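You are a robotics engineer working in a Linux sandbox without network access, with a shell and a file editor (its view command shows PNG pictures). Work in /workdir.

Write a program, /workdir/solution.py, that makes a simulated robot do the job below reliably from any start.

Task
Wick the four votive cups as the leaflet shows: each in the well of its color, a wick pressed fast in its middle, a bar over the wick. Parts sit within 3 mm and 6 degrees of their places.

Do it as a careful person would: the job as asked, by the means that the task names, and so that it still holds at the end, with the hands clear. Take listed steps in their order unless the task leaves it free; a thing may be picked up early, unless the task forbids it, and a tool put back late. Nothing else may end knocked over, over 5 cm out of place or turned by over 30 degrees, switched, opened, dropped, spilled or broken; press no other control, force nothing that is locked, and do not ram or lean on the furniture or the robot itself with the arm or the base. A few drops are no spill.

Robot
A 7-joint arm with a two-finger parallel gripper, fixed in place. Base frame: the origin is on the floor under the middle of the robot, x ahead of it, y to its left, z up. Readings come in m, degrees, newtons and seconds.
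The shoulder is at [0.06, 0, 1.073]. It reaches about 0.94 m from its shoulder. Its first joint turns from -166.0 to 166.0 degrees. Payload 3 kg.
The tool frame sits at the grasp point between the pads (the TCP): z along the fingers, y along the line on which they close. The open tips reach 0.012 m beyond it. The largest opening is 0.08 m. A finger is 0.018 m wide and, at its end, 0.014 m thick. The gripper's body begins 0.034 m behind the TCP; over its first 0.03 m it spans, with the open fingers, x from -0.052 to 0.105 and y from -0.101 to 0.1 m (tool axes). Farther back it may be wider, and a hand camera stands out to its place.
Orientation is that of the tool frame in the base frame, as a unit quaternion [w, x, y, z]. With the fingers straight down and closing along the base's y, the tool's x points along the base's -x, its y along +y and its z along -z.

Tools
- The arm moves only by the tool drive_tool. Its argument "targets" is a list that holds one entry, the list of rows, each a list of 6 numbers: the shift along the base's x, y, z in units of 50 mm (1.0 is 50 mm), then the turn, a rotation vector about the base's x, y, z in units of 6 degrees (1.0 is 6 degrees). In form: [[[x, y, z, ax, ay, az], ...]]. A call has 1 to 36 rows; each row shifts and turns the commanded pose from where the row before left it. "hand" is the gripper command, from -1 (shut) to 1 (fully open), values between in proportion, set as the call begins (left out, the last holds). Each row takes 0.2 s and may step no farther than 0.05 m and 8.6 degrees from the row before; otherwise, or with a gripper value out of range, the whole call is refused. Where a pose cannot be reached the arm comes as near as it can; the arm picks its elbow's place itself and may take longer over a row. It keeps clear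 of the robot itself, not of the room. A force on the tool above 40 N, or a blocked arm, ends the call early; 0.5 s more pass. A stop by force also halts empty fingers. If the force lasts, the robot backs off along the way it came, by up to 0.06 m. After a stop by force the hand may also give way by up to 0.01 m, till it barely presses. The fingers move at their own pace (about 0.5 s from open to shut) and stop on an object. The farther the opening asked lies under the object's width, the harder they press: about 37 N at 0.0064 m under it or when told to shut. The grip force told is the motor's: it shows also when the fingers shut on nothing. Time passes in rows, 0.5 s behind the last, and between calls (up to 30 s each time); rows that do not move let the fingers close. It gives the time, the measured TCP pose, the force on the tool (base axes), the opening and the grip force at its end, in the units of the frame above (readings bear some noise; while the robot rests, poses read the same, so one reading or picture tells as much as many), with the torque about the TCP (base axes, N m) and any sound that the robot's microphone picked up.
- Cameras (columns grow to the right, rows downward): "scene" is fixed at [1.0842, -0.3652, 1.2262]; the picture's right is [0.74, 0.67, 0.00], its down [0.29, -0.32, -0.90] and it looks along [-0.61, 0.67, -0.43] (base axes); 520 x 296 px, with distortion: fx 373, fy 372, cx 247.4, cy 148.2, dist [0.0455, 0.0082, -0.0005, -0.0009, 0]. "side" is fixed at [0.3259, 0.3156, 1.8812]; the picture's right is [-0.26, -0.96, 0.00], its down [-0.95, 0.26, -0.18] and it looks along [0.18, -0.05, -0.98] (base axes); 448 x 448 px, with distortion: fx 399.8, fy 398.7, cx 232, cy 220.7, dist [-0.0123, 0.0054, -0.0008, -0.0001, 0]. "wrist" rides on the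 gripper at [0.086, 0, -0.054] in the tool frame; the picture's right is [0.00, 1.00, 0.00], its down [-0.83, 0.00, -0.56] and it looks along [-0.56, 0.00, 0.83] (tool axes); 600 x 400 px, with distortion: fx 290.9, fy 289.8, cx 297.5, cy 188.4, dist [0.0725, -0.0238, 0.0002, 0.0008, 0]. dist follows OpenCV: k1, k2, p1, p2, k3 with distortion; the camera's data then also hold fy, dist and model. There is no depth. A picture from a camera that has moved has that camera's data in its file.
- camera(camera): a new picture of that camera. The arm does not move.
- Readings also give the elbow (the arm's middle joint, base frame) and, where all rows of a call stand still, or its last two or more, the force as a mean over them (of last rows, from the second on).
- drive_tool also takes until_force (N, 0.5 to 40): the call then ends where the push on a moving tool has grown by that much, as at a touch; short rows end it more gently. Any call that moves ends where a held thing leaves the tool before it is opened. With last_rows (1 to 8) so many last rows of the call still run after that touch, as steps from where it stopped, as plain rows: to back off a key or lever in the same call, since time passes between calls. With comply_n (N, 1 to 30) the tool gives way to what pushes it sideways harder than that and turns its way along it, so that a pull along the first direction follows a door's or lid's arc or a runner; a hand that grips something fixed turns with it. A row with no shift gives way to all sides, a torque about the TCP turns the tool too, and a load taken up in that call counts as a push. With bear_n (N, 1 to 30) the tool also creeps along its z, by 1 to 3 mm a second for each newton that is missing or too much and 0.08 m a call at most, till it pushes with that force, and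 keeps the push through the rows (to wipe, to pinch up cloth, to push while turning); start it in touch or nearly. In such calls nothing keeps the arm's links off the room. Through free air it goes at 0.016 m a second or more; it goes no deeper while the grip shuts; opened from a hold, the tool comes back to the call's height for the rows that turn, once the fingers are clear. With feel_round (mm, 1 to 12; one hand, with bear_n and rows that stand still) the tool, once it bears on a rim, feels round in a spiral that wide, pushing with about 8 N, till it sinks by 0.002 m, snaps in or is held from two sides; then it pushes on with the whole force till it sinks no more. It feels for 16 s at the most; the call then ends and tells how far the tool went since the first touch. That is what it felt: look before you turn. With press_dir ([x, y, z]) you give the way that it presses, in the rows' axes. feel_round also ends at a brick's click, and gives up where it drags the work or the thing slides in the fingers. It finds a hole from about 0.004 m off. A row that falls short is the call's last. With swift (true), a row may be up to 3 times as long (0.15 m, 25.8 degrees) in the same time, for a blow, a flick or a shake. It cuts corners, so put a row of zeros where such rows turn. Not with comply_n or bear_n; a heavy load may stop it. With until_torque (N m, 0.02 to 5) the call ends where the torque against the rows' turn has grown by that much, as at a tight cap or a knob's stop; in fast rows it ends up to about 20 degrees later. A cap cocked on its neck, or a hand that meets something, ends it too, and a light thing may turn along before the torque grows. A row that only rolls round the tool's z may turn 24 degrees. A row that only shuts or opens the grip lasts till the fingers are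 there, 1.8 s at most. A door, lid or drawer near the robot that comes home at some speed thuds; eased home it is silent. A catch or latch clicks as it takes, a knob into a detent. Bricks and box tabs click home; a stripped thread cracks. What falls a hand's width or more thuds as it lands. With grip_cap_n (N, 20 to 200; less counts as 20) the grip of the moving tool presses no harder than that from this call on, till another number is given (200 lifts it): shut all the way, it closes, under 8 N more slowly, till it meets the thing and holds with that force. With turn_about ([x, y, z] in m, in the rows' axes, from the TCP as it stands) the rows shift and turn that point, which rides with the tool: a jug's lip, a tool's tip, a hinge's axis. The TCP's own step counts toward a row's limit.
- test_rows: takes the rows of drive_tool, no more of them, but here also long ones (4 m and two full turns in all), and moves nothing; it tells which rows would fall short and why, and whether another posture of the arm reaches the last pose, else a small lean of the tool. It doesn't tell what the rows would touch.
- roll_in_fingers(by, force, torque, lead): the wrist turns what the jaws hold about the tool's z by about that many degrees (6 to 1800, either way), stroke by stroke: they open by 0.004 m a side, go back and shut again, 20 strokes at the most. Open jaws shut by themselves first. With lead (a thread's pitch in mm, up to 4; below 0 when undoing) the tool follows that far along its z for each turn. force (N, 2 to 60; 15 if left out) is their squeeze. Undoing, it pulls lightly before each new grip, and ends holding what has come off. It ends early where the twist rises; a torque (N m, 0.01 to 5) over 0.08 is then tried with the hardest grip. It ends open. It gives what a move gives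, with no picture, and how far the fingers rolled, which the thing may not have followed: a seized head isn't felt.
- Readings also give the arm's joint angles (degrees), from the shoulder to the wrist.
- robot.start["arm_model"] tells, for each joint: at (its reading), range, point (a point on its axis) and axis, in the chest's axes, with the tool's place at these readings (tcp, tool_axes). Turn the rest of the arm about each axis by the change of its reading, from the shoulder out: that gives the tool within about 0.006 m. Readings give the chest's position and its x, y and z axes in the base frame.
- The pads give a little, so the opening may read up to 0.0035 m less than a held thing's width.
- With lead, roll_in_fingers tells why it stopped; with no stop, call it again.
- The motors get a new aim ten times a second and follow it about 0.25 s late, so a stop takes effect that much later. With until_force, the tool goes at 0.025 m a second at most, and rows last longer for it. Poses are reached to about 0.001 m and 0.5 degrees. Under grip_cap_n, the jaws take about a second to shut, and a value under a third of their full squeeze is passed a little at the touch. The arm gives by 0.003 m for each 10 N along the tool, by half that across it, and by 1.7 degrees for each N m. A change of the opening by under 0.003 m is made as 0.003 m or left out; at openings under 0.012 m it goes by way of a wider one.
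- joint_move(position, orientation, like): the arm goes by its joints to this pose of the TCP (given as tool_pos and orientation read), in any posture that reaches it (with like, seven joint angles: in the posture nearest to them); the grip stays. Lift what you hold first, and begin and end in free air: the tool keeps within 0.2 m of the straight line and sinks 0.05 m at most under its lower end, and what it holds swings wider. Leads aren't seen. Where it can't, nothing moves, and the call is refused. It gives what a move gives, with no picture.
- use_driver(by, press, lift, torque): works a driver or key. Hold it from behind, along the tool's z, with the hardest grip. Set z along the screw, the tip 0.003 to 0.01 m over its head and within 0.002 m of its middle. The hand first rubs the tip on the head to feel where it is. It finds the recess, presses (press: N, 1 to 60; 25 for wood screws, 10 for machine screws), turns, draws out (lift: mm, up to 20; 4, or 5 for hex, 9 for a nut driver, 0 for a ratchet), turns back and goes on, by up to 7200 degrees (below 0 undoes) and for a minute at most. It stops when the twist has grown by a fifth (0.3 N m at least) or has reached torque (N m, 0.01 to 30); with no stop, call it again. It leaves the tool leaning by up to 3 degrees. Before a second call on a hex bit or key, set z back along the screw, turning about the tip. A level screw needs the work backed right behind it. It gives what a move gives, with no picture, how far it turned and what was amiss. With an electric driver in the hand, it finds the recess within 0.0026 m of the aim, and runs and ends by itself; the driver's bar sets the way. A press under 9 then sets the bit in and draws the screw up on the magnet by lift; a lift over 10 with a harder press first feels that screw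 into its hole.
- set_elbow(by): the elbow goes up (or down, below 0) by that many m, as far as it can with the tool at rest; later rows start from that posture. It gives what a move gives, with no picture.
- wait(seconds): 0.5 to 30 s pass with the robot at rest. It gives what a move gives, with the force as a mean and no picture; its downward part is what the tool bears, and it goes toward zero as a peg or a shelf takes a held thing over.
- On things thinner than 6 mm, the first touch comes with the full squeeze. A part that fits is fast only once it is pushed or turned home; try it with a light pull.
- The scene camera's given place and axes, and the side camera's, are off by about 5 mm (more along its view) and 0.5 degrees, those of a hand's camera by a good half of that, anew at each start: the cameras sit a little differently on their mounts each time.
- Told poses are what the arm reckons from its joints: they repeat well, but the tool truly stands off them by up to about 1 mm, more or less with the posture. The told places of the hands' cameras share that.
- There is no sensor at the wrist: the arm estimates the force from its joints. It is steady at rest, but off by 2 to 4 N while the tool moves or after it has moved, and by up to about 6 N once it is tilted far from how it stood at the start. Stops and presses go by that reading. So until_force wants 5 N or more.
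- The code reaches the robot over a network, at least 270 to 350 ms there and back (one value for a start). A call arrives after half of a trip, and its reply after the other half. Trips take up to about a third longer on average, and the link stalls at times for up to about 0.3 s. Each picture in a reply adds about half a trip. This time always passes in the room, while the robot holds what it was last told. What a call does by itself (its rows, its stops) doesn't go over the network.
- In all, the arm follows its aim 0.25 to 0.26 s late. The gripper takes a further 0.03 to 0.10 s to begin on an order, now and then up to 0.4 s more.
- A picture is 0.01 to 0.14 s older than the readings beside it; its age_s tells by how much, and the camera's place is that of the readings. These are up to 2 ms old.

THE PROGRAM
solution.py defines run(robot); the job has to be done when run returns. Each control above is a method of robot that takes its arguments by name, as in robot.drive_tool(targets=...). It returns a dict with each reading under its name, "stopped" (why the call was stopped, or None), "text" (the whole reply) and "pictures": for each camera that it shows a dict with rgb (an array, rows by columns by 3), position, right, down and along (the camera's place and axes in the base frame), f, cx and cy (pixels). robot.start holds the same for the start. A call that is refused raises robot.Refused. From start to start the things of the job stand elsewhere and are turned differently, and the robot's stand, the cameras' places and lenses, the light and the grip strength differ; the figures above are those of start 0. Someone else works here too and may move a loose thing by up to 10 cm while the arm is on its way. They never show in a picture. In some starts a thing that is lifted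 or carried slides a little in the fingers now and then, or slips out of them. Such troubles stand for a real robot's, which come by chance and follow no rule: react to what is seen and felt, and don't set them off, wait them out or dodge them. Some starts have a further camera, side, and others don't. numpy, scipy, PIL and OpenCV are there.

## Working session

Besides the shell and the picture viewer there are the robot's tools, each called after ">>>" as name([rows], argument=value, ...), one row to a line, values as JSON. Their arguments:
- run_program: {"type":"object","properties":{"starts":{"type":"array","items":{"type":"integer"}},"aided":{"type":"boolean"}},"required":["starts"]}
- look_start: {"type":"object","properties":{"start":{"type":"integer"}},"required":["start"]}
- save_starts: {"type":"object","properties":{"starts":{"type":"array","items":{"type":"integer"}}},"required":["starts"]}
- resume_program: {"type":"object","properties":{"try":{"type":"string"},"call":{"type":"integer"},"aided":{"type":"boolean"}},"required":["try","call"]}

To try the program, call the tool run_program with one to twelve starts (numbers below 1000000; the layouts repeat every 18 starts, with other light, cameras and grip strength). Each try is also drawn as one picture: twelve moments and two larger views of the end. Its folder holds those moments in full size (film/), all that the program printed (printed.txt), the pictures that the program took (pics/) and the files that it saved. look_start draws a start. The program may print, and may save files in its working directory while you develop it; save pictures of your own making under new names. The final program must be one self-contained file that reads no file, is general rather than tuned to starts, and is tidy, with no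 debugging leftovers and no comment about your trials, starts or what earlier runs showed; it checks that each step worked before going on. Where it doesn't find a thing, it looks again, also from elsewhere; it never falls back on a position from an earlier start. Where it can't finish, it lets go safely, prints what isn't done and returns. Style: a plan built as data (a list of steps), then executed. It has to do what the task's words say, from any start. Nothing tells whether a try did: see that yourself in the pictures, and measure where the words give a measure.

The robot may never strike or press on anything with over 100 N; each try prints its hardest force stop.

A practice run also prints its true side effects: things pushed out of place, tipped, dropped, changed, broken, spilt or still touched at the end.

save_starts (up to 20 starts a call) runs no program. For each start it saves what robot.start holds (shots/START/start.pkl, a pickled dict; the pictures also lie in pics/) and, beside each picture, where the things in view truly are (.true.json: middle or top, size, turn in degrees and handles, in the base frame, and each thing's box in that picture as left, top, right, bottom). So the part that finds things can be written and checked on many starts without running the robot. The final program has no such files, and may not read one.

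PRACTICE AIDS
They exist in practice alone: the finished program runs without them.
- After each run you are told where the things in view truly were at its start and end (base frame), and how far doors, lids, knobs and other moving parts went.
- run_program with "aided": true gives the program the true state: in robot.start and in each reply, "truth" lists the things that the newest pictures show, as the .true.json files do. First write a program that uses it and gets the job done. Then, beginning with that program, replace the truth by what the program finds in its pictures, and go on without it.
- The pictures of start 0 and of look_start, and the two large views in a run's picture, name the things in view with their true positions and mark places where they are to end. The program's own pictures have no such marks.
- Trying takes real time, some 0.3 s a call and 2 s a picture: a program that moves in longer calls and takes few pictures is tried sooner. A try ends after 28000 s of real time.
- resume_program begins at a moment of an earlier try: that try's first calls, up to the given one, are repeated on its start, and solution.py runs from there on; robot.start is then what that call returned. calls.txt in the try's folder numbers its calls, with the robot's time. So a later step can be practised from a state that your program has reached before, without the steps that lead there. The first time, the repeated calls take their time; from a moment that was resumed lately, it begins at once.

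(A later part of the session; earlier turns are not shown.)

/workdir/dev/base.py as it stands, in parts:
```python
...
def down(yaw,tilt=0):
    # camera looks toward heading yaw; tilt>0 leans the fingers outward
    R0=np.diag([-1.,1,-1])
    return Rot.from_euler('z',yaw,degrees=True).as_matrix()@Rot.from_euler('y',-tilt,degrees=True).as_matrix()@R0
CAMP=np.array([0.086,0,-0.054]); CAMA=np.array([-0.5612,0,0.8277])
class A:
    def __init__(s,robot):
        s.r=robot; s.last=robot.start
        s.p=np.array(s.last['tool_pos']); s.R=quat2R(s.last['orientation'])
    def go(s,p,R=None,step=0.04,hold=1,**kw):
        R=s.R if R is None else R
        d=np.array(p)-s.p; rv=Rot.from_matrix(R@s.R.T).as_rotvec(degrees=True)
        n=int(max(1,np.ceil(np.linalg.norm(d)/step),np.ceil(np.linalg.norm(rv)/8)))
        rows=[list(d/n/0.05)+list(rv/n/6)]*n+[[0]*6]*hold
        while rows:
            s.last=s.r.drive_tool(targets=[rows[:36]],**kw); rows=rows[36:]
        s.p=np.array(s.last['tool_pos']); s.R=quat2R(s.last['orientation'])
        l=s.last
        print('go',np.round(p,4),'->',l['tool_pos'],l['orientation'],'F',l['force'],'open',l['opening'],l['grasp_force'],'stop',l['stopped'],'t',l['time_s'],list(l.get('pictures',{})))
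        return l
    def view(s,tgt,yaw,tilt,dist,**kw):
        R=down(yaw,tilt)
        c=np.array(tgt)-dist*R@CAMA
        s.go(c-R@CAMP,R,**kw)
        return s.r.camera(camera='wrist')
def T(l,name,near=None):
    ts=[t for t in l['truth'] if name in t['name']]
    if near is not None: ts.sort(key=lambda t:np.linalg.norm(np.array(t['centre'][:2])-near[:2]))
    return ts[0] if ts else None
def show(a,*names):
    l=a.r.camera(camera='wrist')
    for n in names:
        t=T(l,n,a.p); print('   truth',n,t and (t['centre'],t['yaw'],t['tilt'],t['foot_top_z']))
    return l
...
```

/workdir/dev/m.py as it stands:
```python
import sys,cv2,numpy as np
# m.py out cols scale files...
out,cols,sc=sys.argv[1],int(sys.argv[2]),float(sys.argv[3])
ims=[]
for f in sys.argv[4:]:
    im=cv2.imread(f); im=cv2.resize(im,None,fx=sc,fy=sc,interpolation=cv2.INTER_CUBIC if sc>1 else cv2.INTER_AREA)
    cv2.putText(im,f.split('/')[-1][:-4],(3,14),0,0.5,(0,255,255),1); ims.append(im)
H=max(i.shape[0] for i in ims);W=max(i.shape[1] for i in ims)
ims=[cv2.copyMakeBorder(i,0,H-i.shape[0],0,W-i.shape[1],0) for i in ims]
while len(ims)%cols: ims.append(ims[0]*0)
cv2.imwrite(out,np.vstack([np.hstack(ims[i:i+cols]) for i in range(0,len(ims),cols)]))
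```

>>> resume_program(try="005_start3", call=79, aided=true)

```text
start 3: the program ran to its end; ended at 236 s after 59 calls; force stops 1, the hardest at 103 N; side effects: none; picture: runs/006_start3/film.png
truly, at the start (base frame, m): pouring plate middle [0.444, 0.598, 0.75], turned 124.0 degrees; white votive cup middle [0.101, 0.637, 0.766], turned -91.0 degrees; votive wick middle [0.569, 0.375, 0.777], turned 154.0 degrees; centering bar middle [0.429, 0.342, 0.747], turned -171.0 degrees; green votive cup middle [0.254, 0.508, 0.766], turned -152.0 degrees; votive wick middle [0.694, 0.447, 0.777], turned -36.0 degrees; centering bar middle [0.666, 0.337, 0.747], turned -168.0 degrees; blue votive cup middle [0.228, 0.752, 0.766], turned -94.0 degrees; votive wick middle [0.741, 0.241, 0.777], turned -167.0 degrees; centering bar middle [0.66, 0.198, 0.747], turned -142.0 degrees; red votive cup middle [0.356, 0.409, 0.766], turned -79.0 degrees; votive wick middle [0.815, 0.212, 0.777], turned -158.0 degrees; centering bar middle [0.793, 0.305, 0.747], turned 82.0 degrees; leaflet middle [0.609, 0.74, 0.873], turned -43.0 degrees
truly, at the end (base frame, m): pouring plate middle [0.444, 0.598, 0.75], turned 124.0 degrees; white votive cup middle [0.101, 0.637, 0.766], turned -91.0 degrees; centering bar middle [0.429, 0.342, 0.747], turned -171.0 degrees; green votive cup middle [0.458, 0.557, 0.778], turned -149.0 degrees; votive wick middle [0.694, 0.447, 0.777], turned -36.0 degrees; centering bar middle [0.458, 0.387, 0.747], turned -177.0 degrees; blue votive cup middle [0.228, 0.752, 0.766], turned -94.0 degrees; votive wick middle [0.741, 0.241, 0.777], turned -167.0 degrees; centering bar middle [0.66, 0.198, 0.747],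 turned -142.0 degrees; red votive cup middle [0.356, 0.409, 0.766], turned -79.0 degrees; votive wick middle [0.815, 0.212, 0.777], turned -158.0 degrees; centering bar middle [0.793, 0.305, 0.747], turned 82.0 degrees; leaflet middle [0.609, 0.74, 0.873], turned -43.0 degrees
56 40.7 stop stopped in row 17: the force on the tool changed by as much as was asked; the commanded pose now lies on the row's line, as far along as the tool got t 199.8 []
   truth bar ([0.459, 0.552, 0.808], -146.0, 0, [0.801, 0.815])
   truth wick ([0.458, 0.553, 0.796], 154.0, 2, [0.758, 0.834])
   truth green ([0.457, 0.555, 0.778], -150.0, 0, [0.752, 0.804])
go [0.4584 0.5528 0.9   ] -> [0.4587, 0.5521, 0.8996] [0.0, -0.292, 0.957, 0.0] F [-1.1, -0.2, 0.4] open 0.0156 41.1 stop None t 203.3 []
go [0.45 0.44 0.9 ] -> [0.4503, 0.4402, 0.9004] [-0.001, -0.003, 1.0, 0.001] F [-1.6, -0.7, -0.7] open 0.0156 41.4 stop None t 205.3 []
go [0.45 0.44 0.9 ] -> [0.4501, 0.4405, 0.9005] [0.0, 0.001, 0.819, -0.573] F [-1.7, 0.0, 0.1] open 0.0156 40.7 stop None t 208.4 []
[64.3, 63.6, -7.0, 53.6, -29.7, 123.8, 55.4]
go [0.45 0.44 0.86] -> [0.4525, 0.4397, 0.8843] [0.004, 0.008, 0.832, -0.555] F [-1.2, -0.7, 6.8] open 0.0156 40.7 stop stopped in row 3: the force on the tool passed its limit at 103 N (the readings are from after the stop); the commanded pose is now the measured one t 210.3 []
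go [0.4525 0.4397 0.8843] -> [0.451, 0.4387, 0.8789] [0.001, 0.006, 0.825, -0.565] F [-2.2, -0.6, 1.2] open 0.08 0.1 stop None t 212.7 []
      > mean force: [-2.47, -0.19, 1.2]
      > heard: thud
      > stops so far: 1, the hardest at 103 N
go [0.45 0.44 0.95] -> [0.4504, 0.4398, 0.95] [0.003, -0.001, 1.0, 0.001] F [-2.1, 0.7, 0.1] open 0.08 0.1 stop None t 215.6 []
   truth bar ([0.458, 0.387, 0.747], -177.0, 180, [0.74, 0.754])
go [0.4406 0.387  0.8236] -> [0.4396, 0.3867, 0.8239] [0.085, 0.0, 0.996, 0.004] F [-0.2, -0.5, -0.9] open 0.08 0.0 stop None t 217.9 []
go [0.4396 0.3867 0.9   ] -> [0.441, 0.3873, 0.8999] [0.085, 0.0, 0.996, 0.004] F [-0.2, 1.2, -0.3] open 0.08 0.0 stop None t 219.9 []
go [0.458  0.3696 0.8236] -> [0.4575, 0.3689, 0.8233] [-0.065, 0.705, -0.703, -0.06] F [-1.5, 0.3, -0.3] open 0.08 0.1 stop None t 223.3 []
go [0.4575 0.3689 0.9   ] -> [0.4571, 0.3689, 0.8993] [-0.064, 0.705, -0.704, -0.059] F [-1.0, 0.1, -0.5] open 0.08 0.0 stop None t 225.2 []
go [0.458  0.4044 0.8236] -> [0.457, 0.404, 0.8237] [0.061, 0.704, 0.705, -0.062] F [-1.2, 1.3, 0.3] open 0.08 0.1 stop None t 231.0 []
go [0.457 0.404 0.9  ] -> [0.4571, 0.4035, 0.9003] [0.061, 0.705, 0.704, -0.062] F [0.1, 1.3, -0.3] open 0.08 0.1 stop None t 233.0 []
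go [0.4954 0.387  0.7969] -> [0.4679, 0.3987, 0.869] [-0.037, 0.531, 0.845, -0.045] F [-1.1, -0.2, 0.3] open 0.08 0.1 stop None t 235.2 []
```

```bash
cd /workdir; d=$(ls -d runs/* | tail -1); echo $d; cut -c1-170 $d/printed.txt | grep -v "0.846 *\] ->" | grep -v "0.85 *\] ->"
```

```text
runs/006_start3
OFF 0.001 3.9218636261521806e-20
go [0.4578 0.5544 0.81  ] -> [0.458, 0.5548, 0.8155] [0.0, -0.292, 0.957, 0.0] F [-1.1, -0.6, 1.1] open 0.0156 40.0 stop stopped in row 18: the force on the tool changed 
   truth bar ([0.459, 0.554, 0.806], -146.0, 0, [0.799, 0.813])
   truth wick ([0.459, 0.554, 0.796], 154.0, 0, [0.758, 0.833])
   truth green ([0.458, 0.555, 0.778], -150.0, 0, [0.752, 0.804])
OFF 0.002 7.843727252304361e-20
go [0.4587 0.5549 0.81  ] -> [0.4584, 0.5546, 0.8152] [0.0, -0.292, 0.957, 0.0] F [-1.8, 0.8, 1.1] open 0.0156 41.4 stop stopped in row 18: the force on the tool changed 
   truth bar ([0.459, 0.554, 0.806], -146.0, 0, [0.799, 0.813])
   truth wick ([0.459, 0.554, 0.795], 154.0, 0, [0.758, 0.833])
   truth green ([0.458, 0.555, 0.778], -150.0, 0, [0.752, 0.804])
OFF 0.003 -9.300091988906955e-21
go [0.4595 0.5555 0.81  ] -> [0.4589, 0.5559, 0.8161] [0.0, -0.292, 0.957, 0.0] F [-1.3, 1.2, 1.1] open 0.0156 41.3 stop stopped in row 18: the force on the tool changed 
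   truth bar ([0.46, 0.555, 0.807], -146.0, 0, [0.8, 0.814])
   truth wick ([0.459, 0.555, 0.796], 153.0, 1, [0.758, 0.834])
   truth green ([0.459, 0.556, 0.778], -150.0, 1, [0.752, 0.805])
OFF 0.004 1.5687454504608722e-19
go [0.4603 0.556  0.81  ] -> [0.4597, 0.5563, 0.8164] [0.0, -0.292, 0.957, 0.0] F [-1.5, -0.6, 0.4] open 0.0156 41.3 stop stopped in row 19: the force on the tool changed
   truth bar ([0.46, 0.556, 0.807], -146.0, 0, [0.8, 0.814])
   truth wick ([0.46, 0.555, 0.796], 153.0, 2, [0.758, 0.834])
   truth green ([0.459, 0.555, 0.779], -150.0, 2, [0.752, 0.806])
OFF -0.002 -7.843727252304361e-20
go [0.4553 0.5527 0.81  ] -> [0.4552, 0.5528, 0.8203] [0.0, -0.292, 0.957, 0.0] F [-2.0, -1.4, 0.6] open 0.0156 40.9 stop stopped in row 17: the force on the tool changed
   truth bar ([0.456, 0.552, 0.811], -146.0, 0, [0.804, 0.818])
   truth wick ([0.457, 0.553, 0.796], 153.0, 3, [0.758, 0.834])
   truth green ([0.458, 0.555, 0.778], -150.0, 0, [0.752, 0.804])
OFF -0.003 9.300091988906955e-21
go [0.4545 0.5521 0.81  ] -> [0.455, 0.5527, 0.8201] [0.0, -0.292, 0.957, 0.0] F [-0.9, -0.5, 0.3] open 0.0156 41.1 stop stopped in row 17: the force on the tool changed 
   truth bar ([0.456, 0.552, 0.811], -146.0, 0, [0.804, 0.818])
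   truth wick ([0.457, 0.553, 0.796], 153.0, 3, [0.758, 0.834])
   truth green ([0.458, 0.555, 0.778], -150.0, 0, [0.752, 0.804])
OFF -7.58740018356259e-20 0.002
go [0.4559 0.5555 0.81  ] -> [0.456, 0.556, 0.8151] [0.001, -0.292, 0.957, 0.0] F [-0.5, -0.5, 1.2] open 0.0156 40.5 stop stopped in row 19: the force on the tool changed
   truth bar ([0.457, 0.555, 0.806], -146.0, 0, [0.799, 0.813])
   truth wick ([0.458, 0.555, 0.796], 153.0, 0, [0.758, 0.833])
   truth green ([0.457, 0.555, 0.778], -150.0, 0, [0.752, 0.804])
OFF -1.07393295299568e-19 0.003
go [0.4553 0.5563 0.81  ] -> [0.4559, 0.5573, 0.8152] [0.001, -0.291, 0.957, 0.0] F [-1.4, -0.5, -0.3] open 0.0156 40.7 stop stopped in row 19: the force on the tool chan
   truth bar ([0.457, 0.557, 0.806], -146.0, 0, [0.799, 0.813])
   truth wick ([0.457, 0.556, 0.796], 153.0, 1, [0.758, 0.833])
   truth green ([0.457, 0.556, 0.778], -150.0, 0, [0.752, 0.804])
OFF 7.58740018356259e-20 -0.002
go [0.4581 0.5521 0.81  ] -> [0.4579, 0.5536, 0.8166] [0.0, -0.292, 0.957, 0.0] F [-2.3, -0.9, 1.7] open 0.0156 40.4 stop stopped in row 17: the force on the tool changed
   truth bar ([0.459, 0.553, 0.808], -146.0, 0, [0.801, 0.815])
   truth wick ([0.458, 0.554, 0.796], 153.0, 2, [0.758, 0.834])
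   truth green ([0.457, 0.555, 0.778], -150.0, 0, [0.752, 0.804])
OFF 1.07393295299568e-19 -0.003
go [0.4587 0.5513 0.81  ] -> [0.4584, 0.5528, 0.817] [0.0, -0.292, 0.957, 0.0] F [-1.3, -0.4, 1.2] open 0.0156 40.7 stop stopped in row 17: the force on the tool changed 
   truth bar ([0.459, 0.552, 0.808], -146.0, 0, [0.801, 0.815])
   truth wick ([0.458, 0.553, 0.796], 154.0, 2, [0.758, 0.834])
   truth green ([0.457, 0.555, 0.778], -150.0, 0, [0.752, 0.804])
go [0.4584 0.5528 0.9   ] -> [0.4587, 0.5521, 0.8996] [0.0, -0.292, 0.957, 0.0] F [-1.1, -0.2, 0.4] open 0.0156 41.1 stop None t 203.3 []
go [0.45 0.44 0.9 ] -> [0.4503, 0.4402, 0.9004] [-0.001, -0.003, 1.0, 0.001] F [-1.6, -0.7, -0.7] open 0.0156 41.4 stop None t 205.3 []
go [0.45 0.44 0.9 ] -> [0.4501, 0.4405, 0.9005] [0.0, 0.001, 0.819, -0.573] F [-1.7, 0.0, 0.1] open 0.0156 40.7 stop None t 208.4 []
[64.3, 63.6, -7.0, 53.6, -29.7, 123.8, 55.4]
go [0.45 0.44 0.86] -> [0.4525, 0.4397, 0.8843] [0.004, 0.008, 0.832, -0.555] F [-1.2, -0.7, 6.8] open 0.0156 40.7 stop stopped in row 3: the force on the tool passed its
go [0.4525 0.4397 0.8843] -> [0.451, 0.4387, 0.8789] [0.001, 0.006, 0.825, -0.565] F [-2.2, -0.6, 1.2] open 0.08 0.1 stop None t 212.7 []
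      > mean force: [-2.47, -0.19, 1.2]
      > heard: thud
      > stops so far: 1, the hardest at 103 N
go [0.45 0.44 0.95] -> [0.4504, 0.4398, 0.95] [0.003, -0.001, 1.0, 0.001] F [-2.1, 0.7, 0.1] open 0.08 0.1 stop None t 215.6 []
   truth bar ([0.458, 0.387, 0.747], -177.0, 180, [0.74, 0.754])
go [0.4406 0.387  0.8236] -> [0.4396, 0.3867, 0.8239] [0.085, 0.0, 0.996, 0.004] F [-0.2, -0.5, -0.9] open 0.08 0.0 stop None t 217.9 []
go [0.4396 0.3867 0.9   ] -> [0.441, 0.3873, 0.8999] [0.085, 0.0, 0.996, 0.004] F [-0.2, 1.2, -0.3] open 0.08 0.0 stop None t 219.9 []
go [0.458  0.3696 0.8236] -> [0.4575, 0.3689, 0.8233] [-0.065, 0.705, -0.703, -0.06] F [-1.5, 0.3, -0.3] open 0.08 0.1 stop None t 223.3 []
go [0.4575 0.3689 0.9   ] -> [0.4571, 0.3689, 0.8993] [-0.064, 0.705, -0.704, -0.059] F [-1.0, 0.1, -0.5] open 0.08 0.0 stop None t 225.2 []
go [0.458  0.4044 0.8236] -> [0.457, 0.404, 0.8237] [0.061, 0.704, 0.705, -0.062] F [-1.2, 1.3, 0.3] open 0.08 0.1 stop None t 231.0 []
go [0.457 0.404 0.9  ] -> [0.4571, 0.4035, 0.9003] [0.061, 0.705, 0.704, -0.062] F [0.1, 1.3, -0.3] open 0.08 0.1 stop None t 233.0 []
go [0.4954 0.387  0.7969] -> [0.4679, 0.3987, 0.869] [-0.037, 0.531, 0.845, -0.045] F [-1.1, -0.2, 0.3] open 0.08 0.1 stop None t 235.2 []
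```

```bash
cd /workdir; f=(runs/006_start3/pics/*wrist.png); g=(runs/005_start3/pics/*wrist.png); n=${#f[@]}; m=${#g[@]}; python3 dev/m.py dev/b.png 3 1 ${f[n-4]} ${f[n-3]} ${f[n-2]} ${g[m-7]} ${g[m-6]} ${g[m-4]} ${g[m-3]} ${g[m-2]} ${g[m-1]}
```

```text
(no output)
```

View /workdir/dev/b.png

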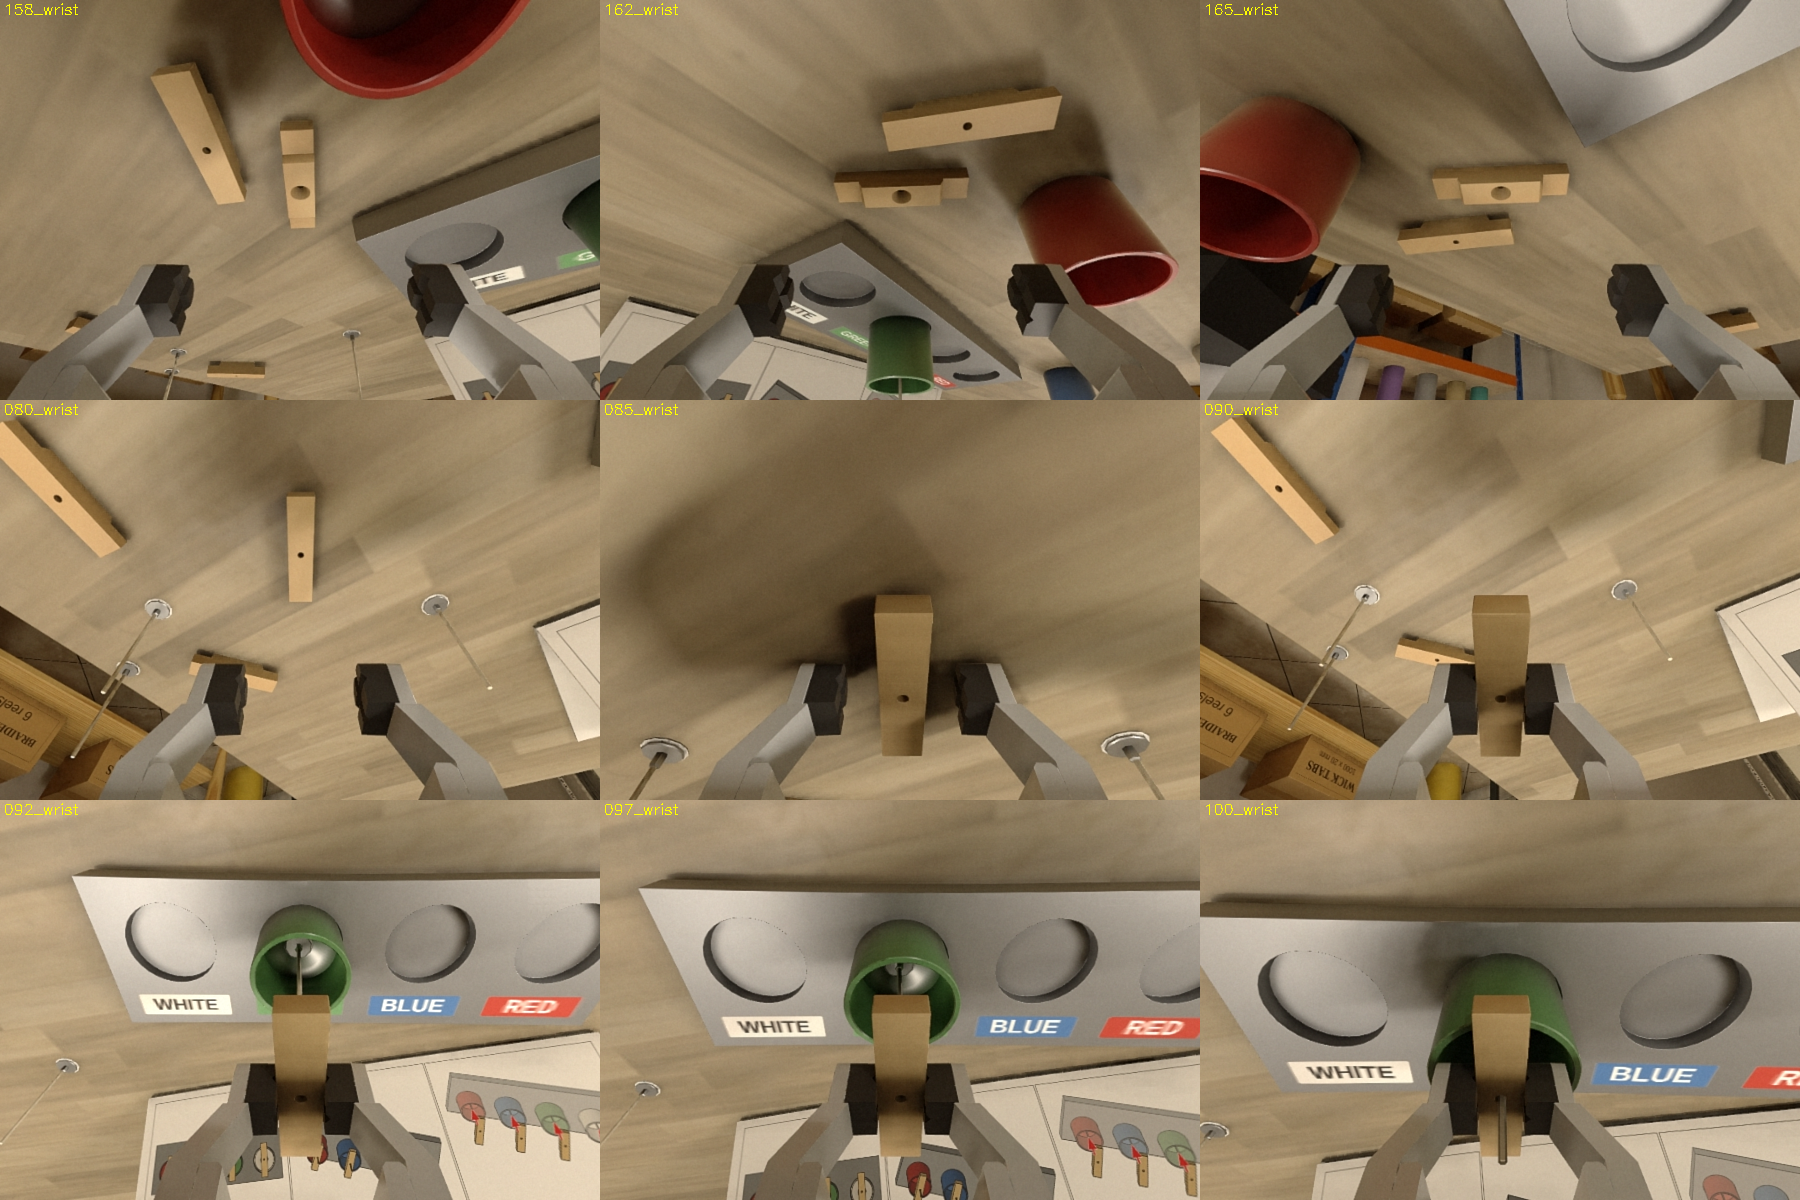

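```bash
cd /workdir; sed -i "s/^        print('go'.*/        if s.verbose: print('go',np.round(p,4),l['tool_pos'],'F',l['force'],'op',l['opening'],(l['stopped'] or '')[:20])/; s/^class A:/class A:\n    verbose=False/" dev/base.py; cat dev/base.py > solution.py; cat >> solution.py <<'E'
def run(robot):
    a=A(robot); R=down(34)
    well=np.array([0.4575,0.555,0]); ex=-R[:,0]; ey=R[:,1]
    print(robot.test_rows(targets=[[[0,0,1,0,0,0],[4,4,0,0,0,0]]]))
    print(robot.test_rows(targets=[[[0,0,1,0,0,0],[0,0,0,0,0,25],[0,0,0,0,0,25]]])['text'])
    print(robot.test_rows(targets=[[[0,0,1,0,0,0]]])['text'])
    def st(tag): l=a.last; print(tag,np.round((a.p-well)@np.array([ex,ey,[0,0,1]]).T*1000,1),l['force'],(l['stopped'] or '')[:20],[x for x in l['text'].split('\n') if 'heard' in x or 'went' in x])
    for off in (0.001*ex,0.002*ex,0.003*ex,-0.001*ex,-0.002*ex,-0.003*ex,0.002*ey,-0.002*ey,0*ex):
        a.go([a.p[0],a.p[1],0.803],R,step=0.005)
        a.go(well+off+[0,0,0.802],R,step=0.01); st('\nhover')
        a.go(well+off+[0,0,0.785],R,step=0.002,until_force=6); st('cup')
        if a.p[2]>0.793:
            t0=a.last['time_s']; a.go(a.p,hold=2,bear_n=10,feel_round=4); st('feel %.1f'%(a.last['time_s']-t0))
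    a.go(a.p,hand=0.8,hold=4)
    a.go([well[0],well[1],0.92],R,step=0.02); show(a,'green')
    w=np.array([0.569,0.375,0])
    a.go([w[0],w[1],0.92],R,hand=-0.25)
    a.go([w[0],w[1],0.807],R,step=0.02)
    a.go(a.p,hand=-1,grip_cap_n=200,hold=5)
    a.go([w[0],w[1],0.9],R,step=0.02)
    a.go(well+[0,0,0.9],R); a.go(well+[0,0,0.835],R,step=0.02)
    for off in (0.006,0.004,0.0025,0.001):
      for n in (5,10,16,22,29):
        a.go(well+off*ey+[0,0,0.831],R,step=0.002)
        a.go(a.p,hold=6,bear_n=n); st('wick %g %g'%(off,n))
        a.go(a.p+[0,0,0.001],R); a.go([a.p[0],a.p[1],0.831],R,step=0.002); l=robot.camera(camera='side'); c=T(l,'green',a.p); print('    ',c and c['foot_top_z'])
        l=show(a,'wick','green')
        if T(l,'green')['foot_top_z'][0]>0.754: 
            a.go([a.p[0],a.p[1],0.825],R,step=0.002); a.go(a.p,hand=-0.25,hold=4); show(a,'wick','green'); return
E
sed -i "s/; l=robot.camera(camera='side').*//" solution.py; sed -n 11,13p runs/004_start3/calls.txt
```

```text
11 15.7 s drive_tool
12 16.0 s camera
13 19.1 s drive_tool
```

>>> resume_program(try="004_start3", call=12, aided=true)

```text
start 3: the program ran to its end; ended at 303 s after 143 calls; force stops 0; side effects: vt wick1 is still touched; picture: runs/007_start3/film.png
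truly, at the start (base frame, m): pouring plate middle [0.444, 0.598, 0.75], turned 124.0 degrees; white votive cup middle [0.101, 0.637, 0.766], turned -91.0 degrees; votive wick middle [0.569, 0.375, 0.777], turned 154.0 degrees; centering bar middle [0.429, 0.342, 0.747], turned -171.0 degrees; green votive cup middle [0.254, 0.508, 0.766], turned -152.0 degrees; votive wick middle [0.694, 0.447, 0.777], turned -36.0 degrees; centering bar middle [0.666, 0.337, 0.747], turned -168.0 degrees; blue votive cup middle [0.228, 0.752, 0.766], turned -94.0 degrees; votive wick middle [0.741, 0.241, 0.777], turned -167.0 degrees; centering bar middle [0.66, 0.198, 0.747], turned -142.0 degrees; red votive cup middle [0.356, 0.409, 0.766], turned -79.0 degrees; votive wick middle [0.815, 0.212, 0.777], turned -158.0 degrees; centering bar middle [0.793, 0.305, 0.747], turned 82.0 degrees; leaflet middle [0.609, 0.74, 0.873], turned -43.0 degrees
truly, at the end (base frame, m): pouring plate middle [0.444, 0.597, 0.75], turned 123.0 degrees; white votive cup middle [0.101, 0.637, 0.766], turned -91.0 degrees; votive wick middle [0.456, 0.553, 0.811], turned 154.0 degrees; centering bar middle [0.429, 0.342, 0.747], turned -171.0 degrees; green votive cup middle [0.457, 0.555, 0.778], turned -157.0 degrees; votive wick middle [0.694, 0.447, 0.777], turned -36.0 degrees; centering bar middle [0.666, 0.337, 0.747], turned -168.0 degrees; blue votive cup middle [0.228, 0.752, 0.766], turned -94.0 degrees; votive wick middle [0.741, 0.241, 0.777], turned -167.0 degrees; centering bar middle [0.66, 0.198, 0.747], turned -142.0 degrees; red votive cup middle [0.356, 0.409, 0.766], turned -79.0 degrees; votive wick middle [0.815, 0.212, 0.777], turned -158.0 degrees; centering bar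 middle [0.793, 0.305, 0.747], turned 82.0 degrees; leaflet middle [0.609, 0.74, 0.873], turned -43.0 degrees
])
wick 0.004 16 [  2.    3.2 801.3] [-2.2, -3.4, 12.8]  []
   truth wick ([0.454, 0.556, 0.819], 154.0, 0, [0.782, 0.857])
   truth green ([0.457, 0.555, 0.778], -156.0, 0, [0.752, 0.804])
wick 0.004 22 [  1.7   4.  800.5] [-3.2, -5.1, 16.4]  []
   truth wick ([0.454, 0.556, 0.821], 154.0, 1, [0.783, 0.859])
   truth green ([0.457, 0.555, 0.778], -157.0, 0, [0.752, 0.804])
wick 0.004 29 [  1.7   3.9 799.3] [-3.7, -4.4, 19.4]  []
   truth wick ([0.454, 0.556, 0.818], 154.0, 1, [0.78, 0.856])
   truth green ([0.457, 0.555, 0.778], -157.0, 0, [0.752, 0.804])
wick 0.0025 5 [-3.000e-01  2.200e+00  8.205e+02] [-1.2, -1.1, 0.5]  []
   truth wick ([0.454, 0.554, 0.827], 154.0, 0, [0.789, 0.864])
   truth green ([0.457, 0.555, 0.778], -157.0, 0, [0.752, 0.804])
wick 0.0025 10 [7.000e-01 3.000e+00 8.013e+02] [-1.3, 0.4, -1.6]  []
   truth wick ([0.455, 0.556, 0.826], 154.0, 1, [0.788, 0.863])
   truth green ([0.457, 0.555, 0.778], -157.0, 0, [0.752, 0.804])
wick 0.0025 16 [  0.9   2.5 800.3] [-1.3, -2.8, 11.6]  []
   truth wick ([0.455, 0.555, 0.823], 154.0, 1, [0.785, 0.861])
   truth green ([0.457, 0.555, 0.778], -156.0, 0, [0.752, 0.804])
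wick 0.0025 22 [  1.6   3.4 799.2] [-3.7, -3.6, 16.9]  []
   truth wick ([0.455, 0.556, 0.819], 154.0, 1, [0.781, 0.857])
   truth green ([0.457, 0.555, 0.778], -156.0, 0, [0.752, 0.804])
wick 0.0025 29 [  2.3   3.  799.4] [-2.1, -3.8, 18.5]  []
   truth wick ([0.455, 0.555, 0.817], 154.0, 1, [0.779, 0.855])
   truth green ([0.457, 0.555, 0.778], -156.0, 0, [0.752, 0.804])
wick 0.001 5 [-1.000e-01  1.300e+00  8.195e+02] [-2.0, 0.9, 0.0]  []
   truth wick ([0.455, 0.554, 0.825], 154.0, 1, [0.787, 0.863])
   truth green ([0.457, 0.555, 0.778], -156.0, 0, [0.752, 0.804])
wick 0.001 10 [-6.000e-01  1.600e+00  8.046e+02] [-1.6, -0.5, 0.4]  []
   truth wick ([0.456, 0.554, 0.823], 154.0, 2, [0.785, 0.861])
   truth green ([0.457, 0.555, 0.778], -156.0, 0, [0.752, 0.804])
wick 0.001 16 [  1.4   1.9 802.9] [-4.1, -4.6, 16.8]  []
   truth wick ([0.456, 0.554, 0.816], 154.0, 1, [0.778, 0.854])
   truth green ([0.457, 0.555, 0.778], -157.0, 0, [0.752, 0.804])
wick 0.001 22 [  1.7   2.2 803.1] [-3.8, -3.2, 18.2]  []
   truth wick ([0.455, 0.554, 0.814], 154.0, 1, [0.776, 0.852])
   truth green ([0.457, 0.555, 0.778], -157.0, 0, [0.752, 0.804])
wick 0.001 29 [1.600e+00 6.000e-01 8.033e+02] [-5.8, -6.6, 23.9]  []
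   truth wick ([0.456, 0.553, 0.811], 154.0, 1, [0.773, 0.849])
   truth green ([0.457, 0.555, 0.778], -157.0, 0, [0.752, 0.804])
```

```bash
cd /workdir; d=$(ls -d runs/* | tail -1); echo $d; cut -c1-900 $d/printed.txt | head -c 5000
```

```text
runs/007_start3
{'stopped': None, 'text': 'would fall short: row 2 (row 2: the arm is stretched; short by 0.158 m and 0.0 degrees; no clear posture reaches the last pose from here)', 'would fall short': 'row 2 (row 2: the arm is stretched; short by 0.158 m and 0.0 degrees; no clear posture reaches the last pose from here)', 'truth': [{'name': 'pouring plate', 'centre': [0.444, 0.598, 0.75], 'size': [0.35, 0.11, 0.02], 'yaw': 124.0, 'tilt': 0, 'foot_top_z': [0.74, 0.76]}, {'name': 'white votive cup', 'centre': [0.101, 0.637, 0.766], 'size': [0.056, 0.056, 0.052], 'yaw': -91.0, 'tilt': 0, 'foot_top_z': [0.74, 0.792]}, {'name': 'votive wick', 'centre': [0.569, 0.375, 0.777], 'size': [0.02, 0.02, 0.075], 'yaw': 154.0, 'tilt': 0, 'foot_top_z': [0.74, 0.815]}, {'name': 'centering bar', 'centre': [0.429, 0.342, 0.747], 'size': [0.074, 0.016, 0.014], 'yaw': -171.0, 'tilt': 0, 'foot_top_z': [0.74, 0.754]}, {'nam
would fall short: row 3 (row 3: joint 7 at its end (1 is at the shoulder); short by 0.0 m and 35.0 degrees; another posture of the arm reaches the last pose)
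every row is in reach

hover [1.000e+00 5.000e-01 8.015e+02] [-1.6, 0.6, -1.1]  []
cup [1.100e+00 4.000e-01 7.894e+02] [-2.5, -0.2, 1.3] stopped in row 10: t []

hover [ 2.400e+00 -3.000e-01  8.022e+02] [-0.9, -1.4, -0.9]  []
cup [1.900e+00 7.000e-01 7.955e+02] [-1.3, -1.3, -0.8] stopped in row 6: th []
feel 2.9 [7.000e-01 5.000e-01 7.894e+02] [0.3, -1.0, -0.4] stopped in row 3: it ['the tool went since the first touch: [-0.0002, -0.0008, -0.0055]']

hover [2.800e+00 6.000e-01 8.015e+02] [-0.6, 0.7, -0.7]  []
cup [  2.5   1.  795.5] [-1.3, 0.0, 0.2] stopped in row 6: th []
feel 2.9 [1.300e+00 5.000e-01 7.893e+02] [-2.2, -0.3, 0.1] stopped in row 3: it ['the tool went since the first touch: [-0.0007, -0.001, -0.0063]']

hover [-4.000e-01  1.000e-01  8.019e+02] [-2.1, 0.2, -0.4]  []
cup [-0.000e+00  5.000e-01  7.893e+02] [0.0, 0.2, -0.7] stopped in row 10: t []

hover [-1.50e+00  4.00e-01  8.02e+02] [-0.2, 0.2, -0.5]  []
cup [-2.200e+00 -7.000e-01  7.972e+02] [-0.8, -0.8, -0.2] stopped in row 6: th []
feel 10.3 [  0.    1.7 787.2] [-1.2, 1.3, 0.4] stopped in row 3: it ['the tool went since the first touch: [0.0004, 0.0028, -0.0097]']

hover [-2.500e+00  5.000e-01  8.023e+02] [-1.6, 0.5, -1.1]  []
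cup [-3.700e+00 -4.000e-01  7.943e+02] [-1.7, 0.0, 1.0] stopped in row 7: th []
feel 15.4 [3.000e-01 6.000e-01 7.854e+02] [-2.0, 0.1, -1.4] stopped in row 3: it ['the tool went since the first touch: [0.0025, 0.0027, -0.0091]']

hover [  0.    2.7 801.8] [-1.0, 0.0, -1.4]  []
cup [-4.000e-01  1.800e+00  7.854e+02] [-1.4, 0.7, 1.1] stopped in row 10: t []

hover [ 3.000e-01 -1.700e+00  8.017e+02] [-1.1, -0.2, -0.7]  []
cup [-1.000e-01  2.000e-01  7.898e+02] [-3.7, 1.3, -0.6] stopped in row 9: th []

hover [3.000e-01 6.000e-01 8.019e+02] [-1.2, 0.1, -0.4]  []
cup [-4.000e-01 -1.000e-01  7.854e+02] [-0.4, 0.6, -0.1]  []
   truth green ([0.458, 0.554, 0.778], -157.0, 0, [0.752, 0.804])
wick 0.006 5 [-6.000e-01  5.900e+00  8.224e+02] [-0.4, -1.0, 1.5]  []
   truth wick ([0.455, 0.56, 0.807], 154.0, 1, [0.769, 0.845])
   truth green ([0.458, 0.555, 0.778], -157.0, 0, [0.752, 0.804])
wick 0.006 10 [ -0.    5.7 816.1] [-2.0, -2.4, 8.4]  []
   truth wick ([0.455, 0.56, 0.808], 154.0, 2, [0.77, 0.846])
   truth green ([0.457, 0.555, 0.778], -159.0, 0, [0.752, 0.804])
wick 0.006 16 [  0.9   5.5 813.9] [-2.8, -3.1, 14.5]  []
   truth wick ([0.454, 0.558, 0.809], 154.0, 2, [0.771, 0.846])
   truth green ([0.457, 0.555, 0.778], -155.0, 0, [0.752, 0.804])
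wick 0.006 22 [  1.5   5.4 810.2] [-2.7, -3.9, 19.5]  []
   truth wick ([0.453, 0.558, 0.812], 154.0, 0, [0.774, 0.849])
   truth green ([0.457, 0.555, 0.778], -156.0, 0, [0.752, 0.804])
wick 0.006 29 [  2.2   5.6 805.2] [-2.8, -3.2, 26.1]  []
   truth wick ([0.453, 0.558, 0.816], 154.0, 0, [0.778, 0.853])
   truth green ([0.457, 0.555, 0.778], -156.0, 0, [0.752, 0.804])
wick 0.004 5 [5.000e-01 4.100e+00 8.168e+02] [-1.3, -0.9, -0.1]  []
   truth wick ([0.454, 0.556, 0.825], 154.0, 0, [0.787, 0.862])
   truth green ([0.457, 0.555, 0.778], -156.0, 0, [0.752, 0.804])
wick 0.004 10 [-3.000e-01  4.300e+00  8.024e+02] [-0.7, 0.0, 1.9]  []
   truth wick ([0.453, 0.556, 0.825], 154.0, 0, [0.788, 0.863])
   truth green ([0.457, 0.555, 0.778], -156.0, 0, [0.752, 0.804])
wick 0.004 16 [  2.    3.2 801.3] [-2.2, -3.4, 12.8]  []
   truth wick ([0.454, 0.556, 0.819], 154.0, 0, [0.782, 0.857])
   truth green ([0.457, 0.555, 0.778], -156.0, 0, [0.752, 0.804])
wick 0.004 22 [  1.7   4.  800.5] [-3.2, -5.1, 16.4]  []
   truth wick ([0.454, 0.556, 0.821], 154.0, 1, [0.783, 0.859])
   truth green ([0.457, 0.555, 0.778], -157.0, 0, [0.752, 0.804])
wick 0.004 29 [  1.7   3.9 799.3] [-3.7, -4.4, 19.4]  []
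   truth wick ([0.454, 0.556, 0.818], 154.0, 1, [0.78, 0.856])
   truth green ([0.457, 0.555, 0.778], -157.0, 0, [0.752, 0.804])
wick 0.0025 5 [-3.000e-01  2.200e+00  8.205e+02] [-1.2, -1.1, 0.5]  []
   truth wick ([0.454, 0.554, 0.827], 154.0, 0, [0.789, 0.864])
```

```bash
cd /workdir; sed -n 30,36p runs/004_start3/calls.txt; cat dev/base.py > solution.py; cat >> solution.py <<'E'
def run(robot):
    a=A(robot); R=down(34)
    cup=np.array([0.457,0.5545,0]); ex=-R[:,0]; ey=R[:,1]
    def st(tag): l=a.last; print(tag,np.round((a.p-cup)@np.array([ex,ey,[0,0,1]]).T*1000,1).tolist(),l['force'],l['opening'],l['grasp_force'],(l['stopped'] or '')[:20],[x for x in l['text'].split('\n') if 'heard' in x or 'went' in x])
    def rel(d,n=1,hold=2,**kw):
        a.last=robot.drive_tool(targets=[[list(np.array(d)/n/0.05)+[0,0,0]]*n+[[0]*6]*hold],**kw); a.p=np.array(a.last['tool_pos'])
    for off in (0.008,0.005,0.003,0.002,0.001,0):
        a.go(cup+off*ey+[0,0,0.835],R,step=0.01); st('\nhover %g'%off); show(a,'wick')
        rel([0,0,-0.025],13,0,until_force=5); st('touch')
        for k in range(5):
            rel([0,0,-0.0015]); st('  push')
        show(a,'wick')
        rel([0,0,0.0075],3); st('  unload'); rel([0,0,0.004],3); st('  lift')
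        l=show(a,'wick','green')
        if T(l,'green')['foot_top_z'][0]>0.7535: 
            rel([0,0,-0.004],3); a.go(a.p,hand=-0.25,hold=4); show(a,'wick','green'); return
E
```

```text
30 55.1 s camera
31 57.5 s drive_tool
32 57.8 s camera
33 59.8 s drive_tool
34 60.2 s camera
35 62.4 s drive_tool
36 62.7 s camera
```

>>> resume_program(try="004_start3", call=32, aided=true)

```text
start 3: the program ran to its end; ended at 157 s after 72 calls; force stops 0; side effects: vt wick1 is still touched; picture: runs/008_start3/film.png
truly, at the start (base frame, m): pouring plate middle [0.444, 0.598, 0.75], turned 124.0 degrees; white votive cup middle [0.101, 0.637, 0.766], turned -91.0 degrees; votive wick middle [0.569, 0.375, 0.777], turned 154.0 degrees; centering bar middle [0.429, 0.342, 0.747], turned -171.0 degrees; green votive cup middle [0.254, 0.508, 0.766], turned -152.0 degrees; votive wick middle [0.694, 0.447, 0.777], turned -36.0 degrees; centering bar middle [0.666, 0.337, 0.747], turned -168.0 degrees; blue votive cup middle [0.228, 0.752, 0.766], turned -94.0 degrees; votive wick middle [0.741, 0.241, 0.777], turned -167.0 degrees; centering bar middle [0.66, 0.198, 0.747], turned -142.0 degrees; red votive cup middle [0.356, 0.409, 0.766], turned -79.0 degrees; votive wick middle [0.815, 0.212, 0.777], turned -158.0 degrees; centering bar middle [0.793, 0.305, 0.747], turned 82.0 degrees; leaflet middle [0.609, 0.74, 0.873], turned -43.0 degrees
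truly, at the end (base frame, m): pouring plate middle [0.444, 0.598, 0.75], turned 124.0 degrees; white votive cup middle [0.101, 0.637, 0.766], turned -91.0 degrees; votive wick middle [0.457, 0.554, 0.799], turned 154.0 degrees; centering bar middle [0.429, 0.342, 0.747], turned -171.0 degrees; green votive cup middle [0.457, 0.555, 0.778], turned -150.0 degrees; votive wick middle [0.694, 0.447, 0.777], turned -36.0 degrees; centering bar middle [0.666, 0.337, 0.747], turned -168.0 degrees; blue votive cup middle [0.228, 0.752, 0.766], turned -94.0 degrees; votive wick middle [0.741, 0.241, 0.777], turned -167.0 degrees; centering bar middle [0.66, 0.198, 0.747], turned -142.0 degrees; red votive cup middle [0.356, 0.409, 0.766], turned -79.0 degrees; votive wick middle [0.815, 0.212, 0.777], turned -158.0 degrees; centering bar middle [0.793, 0.305, 0.747], turned 82.0 degrees; leaflet middle [0.609, 0.74, 0.873], turned -43.0 degrees
.761, 0.837])
   truth green ([0.457, 0.555, 0.778], -150.0, 0, [0.752, 0.804])

hover 0.002 [0.1, 1.8, 835.5] [-2.2, -0.1, -0.6] 0.002 41.6  []
   truth wick ([0.457, 0.555, 0.809], 154.0, 1, [0.772, 0.847])
touch [0.5, 2.1, 822.0] [-2.3, -0.1, 0.1] 0.002 40.6 stopped in row 10: t []
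  push [0.6, 2.3, 821.9] [-3.0, -1.0, 3.4] 0.002 41.5  []
  push [0.8, 2.3, 821.8] [-3.3, -1.3, 5.1] 0.002 40.8  []
  push [0.8, 2.1, 821.8] [-3.3, -0.7, 6.7] 0.002 40.6  []
  push [1.0, 2.1, 821.7] [-4.0, -1.6, 10.3] 0.002 41.1  []
  push [1.0, 2.1, 821.7] [-3.0, -1.6, 11.6] 0.002 41.3  []
   truth wick ([0.457, 0.556, 0.795], 154.0, 0, [0.758, 0.833])
  unload [0.2, 2.6, 821.7] [-1.1, -0.5, 0.4] 0.002 41.1  []
  lift [0.6, 1.9, 825.8] [-0.5, 0.2, 1.1] 0.002 41.4  []
   truth wick ([0.457, 0.556, 0.8], 154.0, 1, [0.762, 0.837])
   truth green ([0.457, 0.556, 0.778], -150.0, 0, [0.752, 0.804])

hover 0.001 [-0.4, 0.8, 834.8] [-2.6, 0.4, -0.2] 0.002 40.7  []
   truth wick ([0.456, 0.554, 0.808], 154.0, 1, [0.771, 0.846])
touch [-0.1, 0.9, 821.6] [0.5, 0.3, 0.9] 0.002 40.9 stopped in row 9: th []
  push [0.0, 1.1, 821.5] [-0.1, 0.4, 2.6] 0.002 40.5  []
  push [0.1, 1.2, 821.4] [-0.8, -0.6, 6.6] 0.002 40.5  []
  push [0.3, 1.5, 821.8] [-1.3, -1.3, 8.5] 0.002 40.9  []
  push [0.4, 1.3, 821.8] [-1.7, -0.9, 11.7] 0.002 41.1  []
  push [0.5, 1.7, 821.8] [-0.9, -2.8, 13.8] 0.002 40.7  []
   truth wick ([0.457, 0.555, 0.796], 154.0, 1, [0.758, 0.833])
  unload [0.0, 1.3, 821.9] [-0.3, 0.0, 0.7] 0.002 40.7  []
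  lift [-0.4, 1.1, 825.5] [-0.7, -0.2, 0.1] 0.002 40.4  []
   truth wick ([0.456, 0.555, 0.799], 154.0, 1, [0.762, 0.837])
   truth green ([0.457, 0.556, 0.778], -150.0, 0, [0.752, 0.804])

hover 0 [-0.0, -0.2, 834.8] [-0.3, 0.9, -0.8] 0.002 40.6  []
   truth wick ([0.458, 0.554, 0.809], 154.0, 1, [0.771, 0.846])
touch [0.2, 0.5, 821.6] [-0.6, 0.1, 0.1] 0.002 40.5 stopped in row 9: th []
  push [0.2, 0.5, 821.6] [-0.7, -0.3, 2.5] 0.002 40.6  []
  push [0.4, 0.6, 821.5] [-1.6, -1.3, 6.3] 0.002 40.9  []
  push [0.4, 0.4, 821.5] [-1.5, -0.3, 7.6] 0.002 41.0  []
  push [0.8, 0.6, 821.5] [-3.2, -2.2, 11.6] 0.002 41.5  []
  push [1.1, 0.4, 821.5] [-3.4, -1.6, 13.0] 0.002 41.3  []
   truth wick ([0.458, 0.555, 0.795], 154.0, 1, [0.758, 0.833])
  unload [0.0, 0.2, 821.5] [-1.0, 0.2, 1.3] 0.002 41.1  []
  lift [-0.0, 0.1, 825.4] [-1.2, 0.5, 1.4] 0.002 41.3  []
   truth wick ([0.457, 0.554, 0.799], 154.0, 1, [0.762, 0.837])
   truth green ([0.457, 0.555, 0.778], -150.0, 0, [0.752, 0.804])
```

```bash
cd /workdir; d=$(ls -d runs/* | tail -1); echo $d; cut -c1-200 $d/printed.txt | head -c 3500
```

```text
runs/008_start3

hover 0.008 [0.8, 8.1, 835.1] [-1.2, -0.1, -0.8] 0.002 40.7  []
   truth wick ([0.454, 0.562, 0.805], 154.0, 0, [0.768, 0.843])
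touch [0.7, 8.1, 829.2] [-1.0, -0.8, 0.3] 0.002 41.2 stopped in row 6: th []
  push [0.8, 8.1, 829.1] [-0.9, -0.9, 2.3] 0.002 39.9  []
  push [1.1, 8.2, 829.1] [-1.6, -1.9, 5.7] 0.002 41.3  []
  push [1.1, 7.9, 829.0] [-1.5, -1.4, 7.5] 0.002 41.2  []
  push [1.4, 8.1, 829.0] [-2.1, -2.6, 11.0] 0.002 40.6  []
  push [1.4, 8.2, 829.0] [-1.3, -2.5, 12.5] 0.002 40.4  []
   truth wick ([0.455, 0.562, 0.799], 154.0, 0, [0.761, 0.836])
  unload [-0.3, 8.0, 828.5] [-2.4, -0.4, 0.1] 0.002 40.8  []
  lift [0.4, 8.1, 832.9] [-1.9, -0.2, 0.2] 0.002 41.0  []
   truth wick ([0.454, 0.561, 0.803], 154.0, 0, [0.765, 0.84])
   truth green ([0.457, 0.554, 0.778], -150.0, 0, [0.752, 0.804])

hover 0.005 [0.4, 5.2, 835.2] [-1.8, -0.7, 0.5] 0.002 40.9  []
   truth wick ([0.456, 0.559, 0.805], 154.0, 0, [0.768, 0.843])
touch [0.7, 5.0, 824.3] [-1.6, 0.2, 0.0] 0.002 40.9 stopped in row 8: th []
  push [0.6, 4.9, 823.2] [-0.9, 0.1, -0.6] 0.002 40.9  []
  push [1.1, 4.5, 822.2] [0.2, 0.2, 2.0] 0.002 40.5  []
  push [0.5, 4.2, 822.2] [0.2, -1.7, 5.2] 0.002 40.8  []
  push [0.7, 4.2, 822.1] [-0.5, -2.5, 8.5] 0.002 41.2  []
  push [0.6, 4.4, 822.1] [0.6, -2.4, 10.3] 0.002 41.0  []
   truth wick ([0.456, 0.557, 0.796], 160.0, 1, [0.758, 0.833])
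  unload [0.4, 4.5, 823.8] [-0.9, 0.0, 0.2] 0.002 41.3  []
  lift [0.2, 4.7, 828.4] [-1.7, 0.5, -0.4] 0.002 41.1  []
   truth wick ([0.455, 0.558, 0.802], 154.0, 1, [0.764, 0.84])
   truth green ([0.457, 0.555, 0.778], -150.0, 0, [0.752, 0.804])

hover 0.003 [-0.3, 3.5, 834.3] [-1.3, 0.4, -0.6] 0.002 40.8  []
   truth wick ([0.455, 0.557, 0.808], 154.0, 1, [0.77, 0.846])
touch [0.2, 3.6, 822.2] [-1.4, 0.8, 0.9] 0.002 40.5 stopped in row 9: th []
  push [0.2, 3.7, 822.1] [-1.7, 0.9, 3.0] 0.002 41.0  []
  push [0.4, 3.7, 822.0] [-2.3, -0.4, 6.7] 0.002 41.1  []
  push [0.4, 3.6, 822.0] [-2.7, 0.5, 8.2] 0.002 40.7  []
  push [0.5, 3.6, 822.0] [-3.1, -0.5, 11.4] 0.002 41.3  []
  push [0.8, 3.7, 821.9] [-3.9, -1.0, 13.2] 0.002 40.9  []
   truth wick ([0.456, 0.557, 0.796], 154.0, 1, [0.758, 0.833])
  unload [-0.2, 3.3, 822.1] [-0.7, 0.9, 2.1] 0.002 41.3  []
  lift [-0.4, 3.2, 825.4] [-1.1, 1.0, -0.5] 0.002 40.4  []
   truth wick ([0.455, 0.556, 0.799], 154.0, 1, [0.761, 0.837])
   truth green ([0.457, 0.555, 0.778], -150.0, 0, [0.752, 0.804])

hover 0.002 [0.1, 1.8, 835.5] [-2.2, -0.1, -0.6] 0.002 41.6  []
   truth wick ([0.457, 0.555, 0.809], 154.0, 1, [0.772, 0.847])
touch [0.5, 2.1, 822.0] [-2.3, -0.1, 0.1] 0.002 40.6 stopped in row 10: t []
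  push [0.6, 2.3, 821.9] [-3.0, -1.0, 3.4] 0.002 41.5  []
  push [0.8, 2.3, 821.8] [-3.3, -1.3, 5.1] 0.002 40.8  []
  push [0.8, 2.1, 821.8] [-3.3, -0.7, 6.7] 0.002 40.6  []
  push [1.0, 2.1, 821.7] [-4.0, -1.6, 10.3] 0.002 41.1  []
  push [1.0, 2.1, 821.7] [-3.0, -1.6, 11.6] 0.002 41.3  []
   truth wick ([0.457, 0.556, 0.795], 154.0, 0, [0.758, 0.833])
  unload [0.2, 2.6, 821.7] [-1.1, -0.5, 0.4] 0.002 41.1  []
  lift [0.6, 1.9, 825.8] [-0.5, 0.2, 1.1] 0.002 41.4  []
   truth wick ([0.457, 0.556, 0.8], 154.0, 1, [0.762, 0.837])
   truth green ([0.457, 0.556, 0.778], -150.0, 0, [0.752, 0.804])

hover 0.001 [-0.4, 0.8, 834.8] [-2.6, 0.4, -0.2] 0.002 40.7  []
   truth wick ([0.456, 0.554, 0.808], 154.0, 1, [0.771, 0.846])
touch [-0.1, 0.9, 821.6] [0.5, 0.3, 0.9] 0.002 40.9 stopped in row 9: th []
  push [0.0, 1.1, 821.5] [-0.1, 0.4, 2.6] 0.002 40.5  []
  push [0.1, 
```

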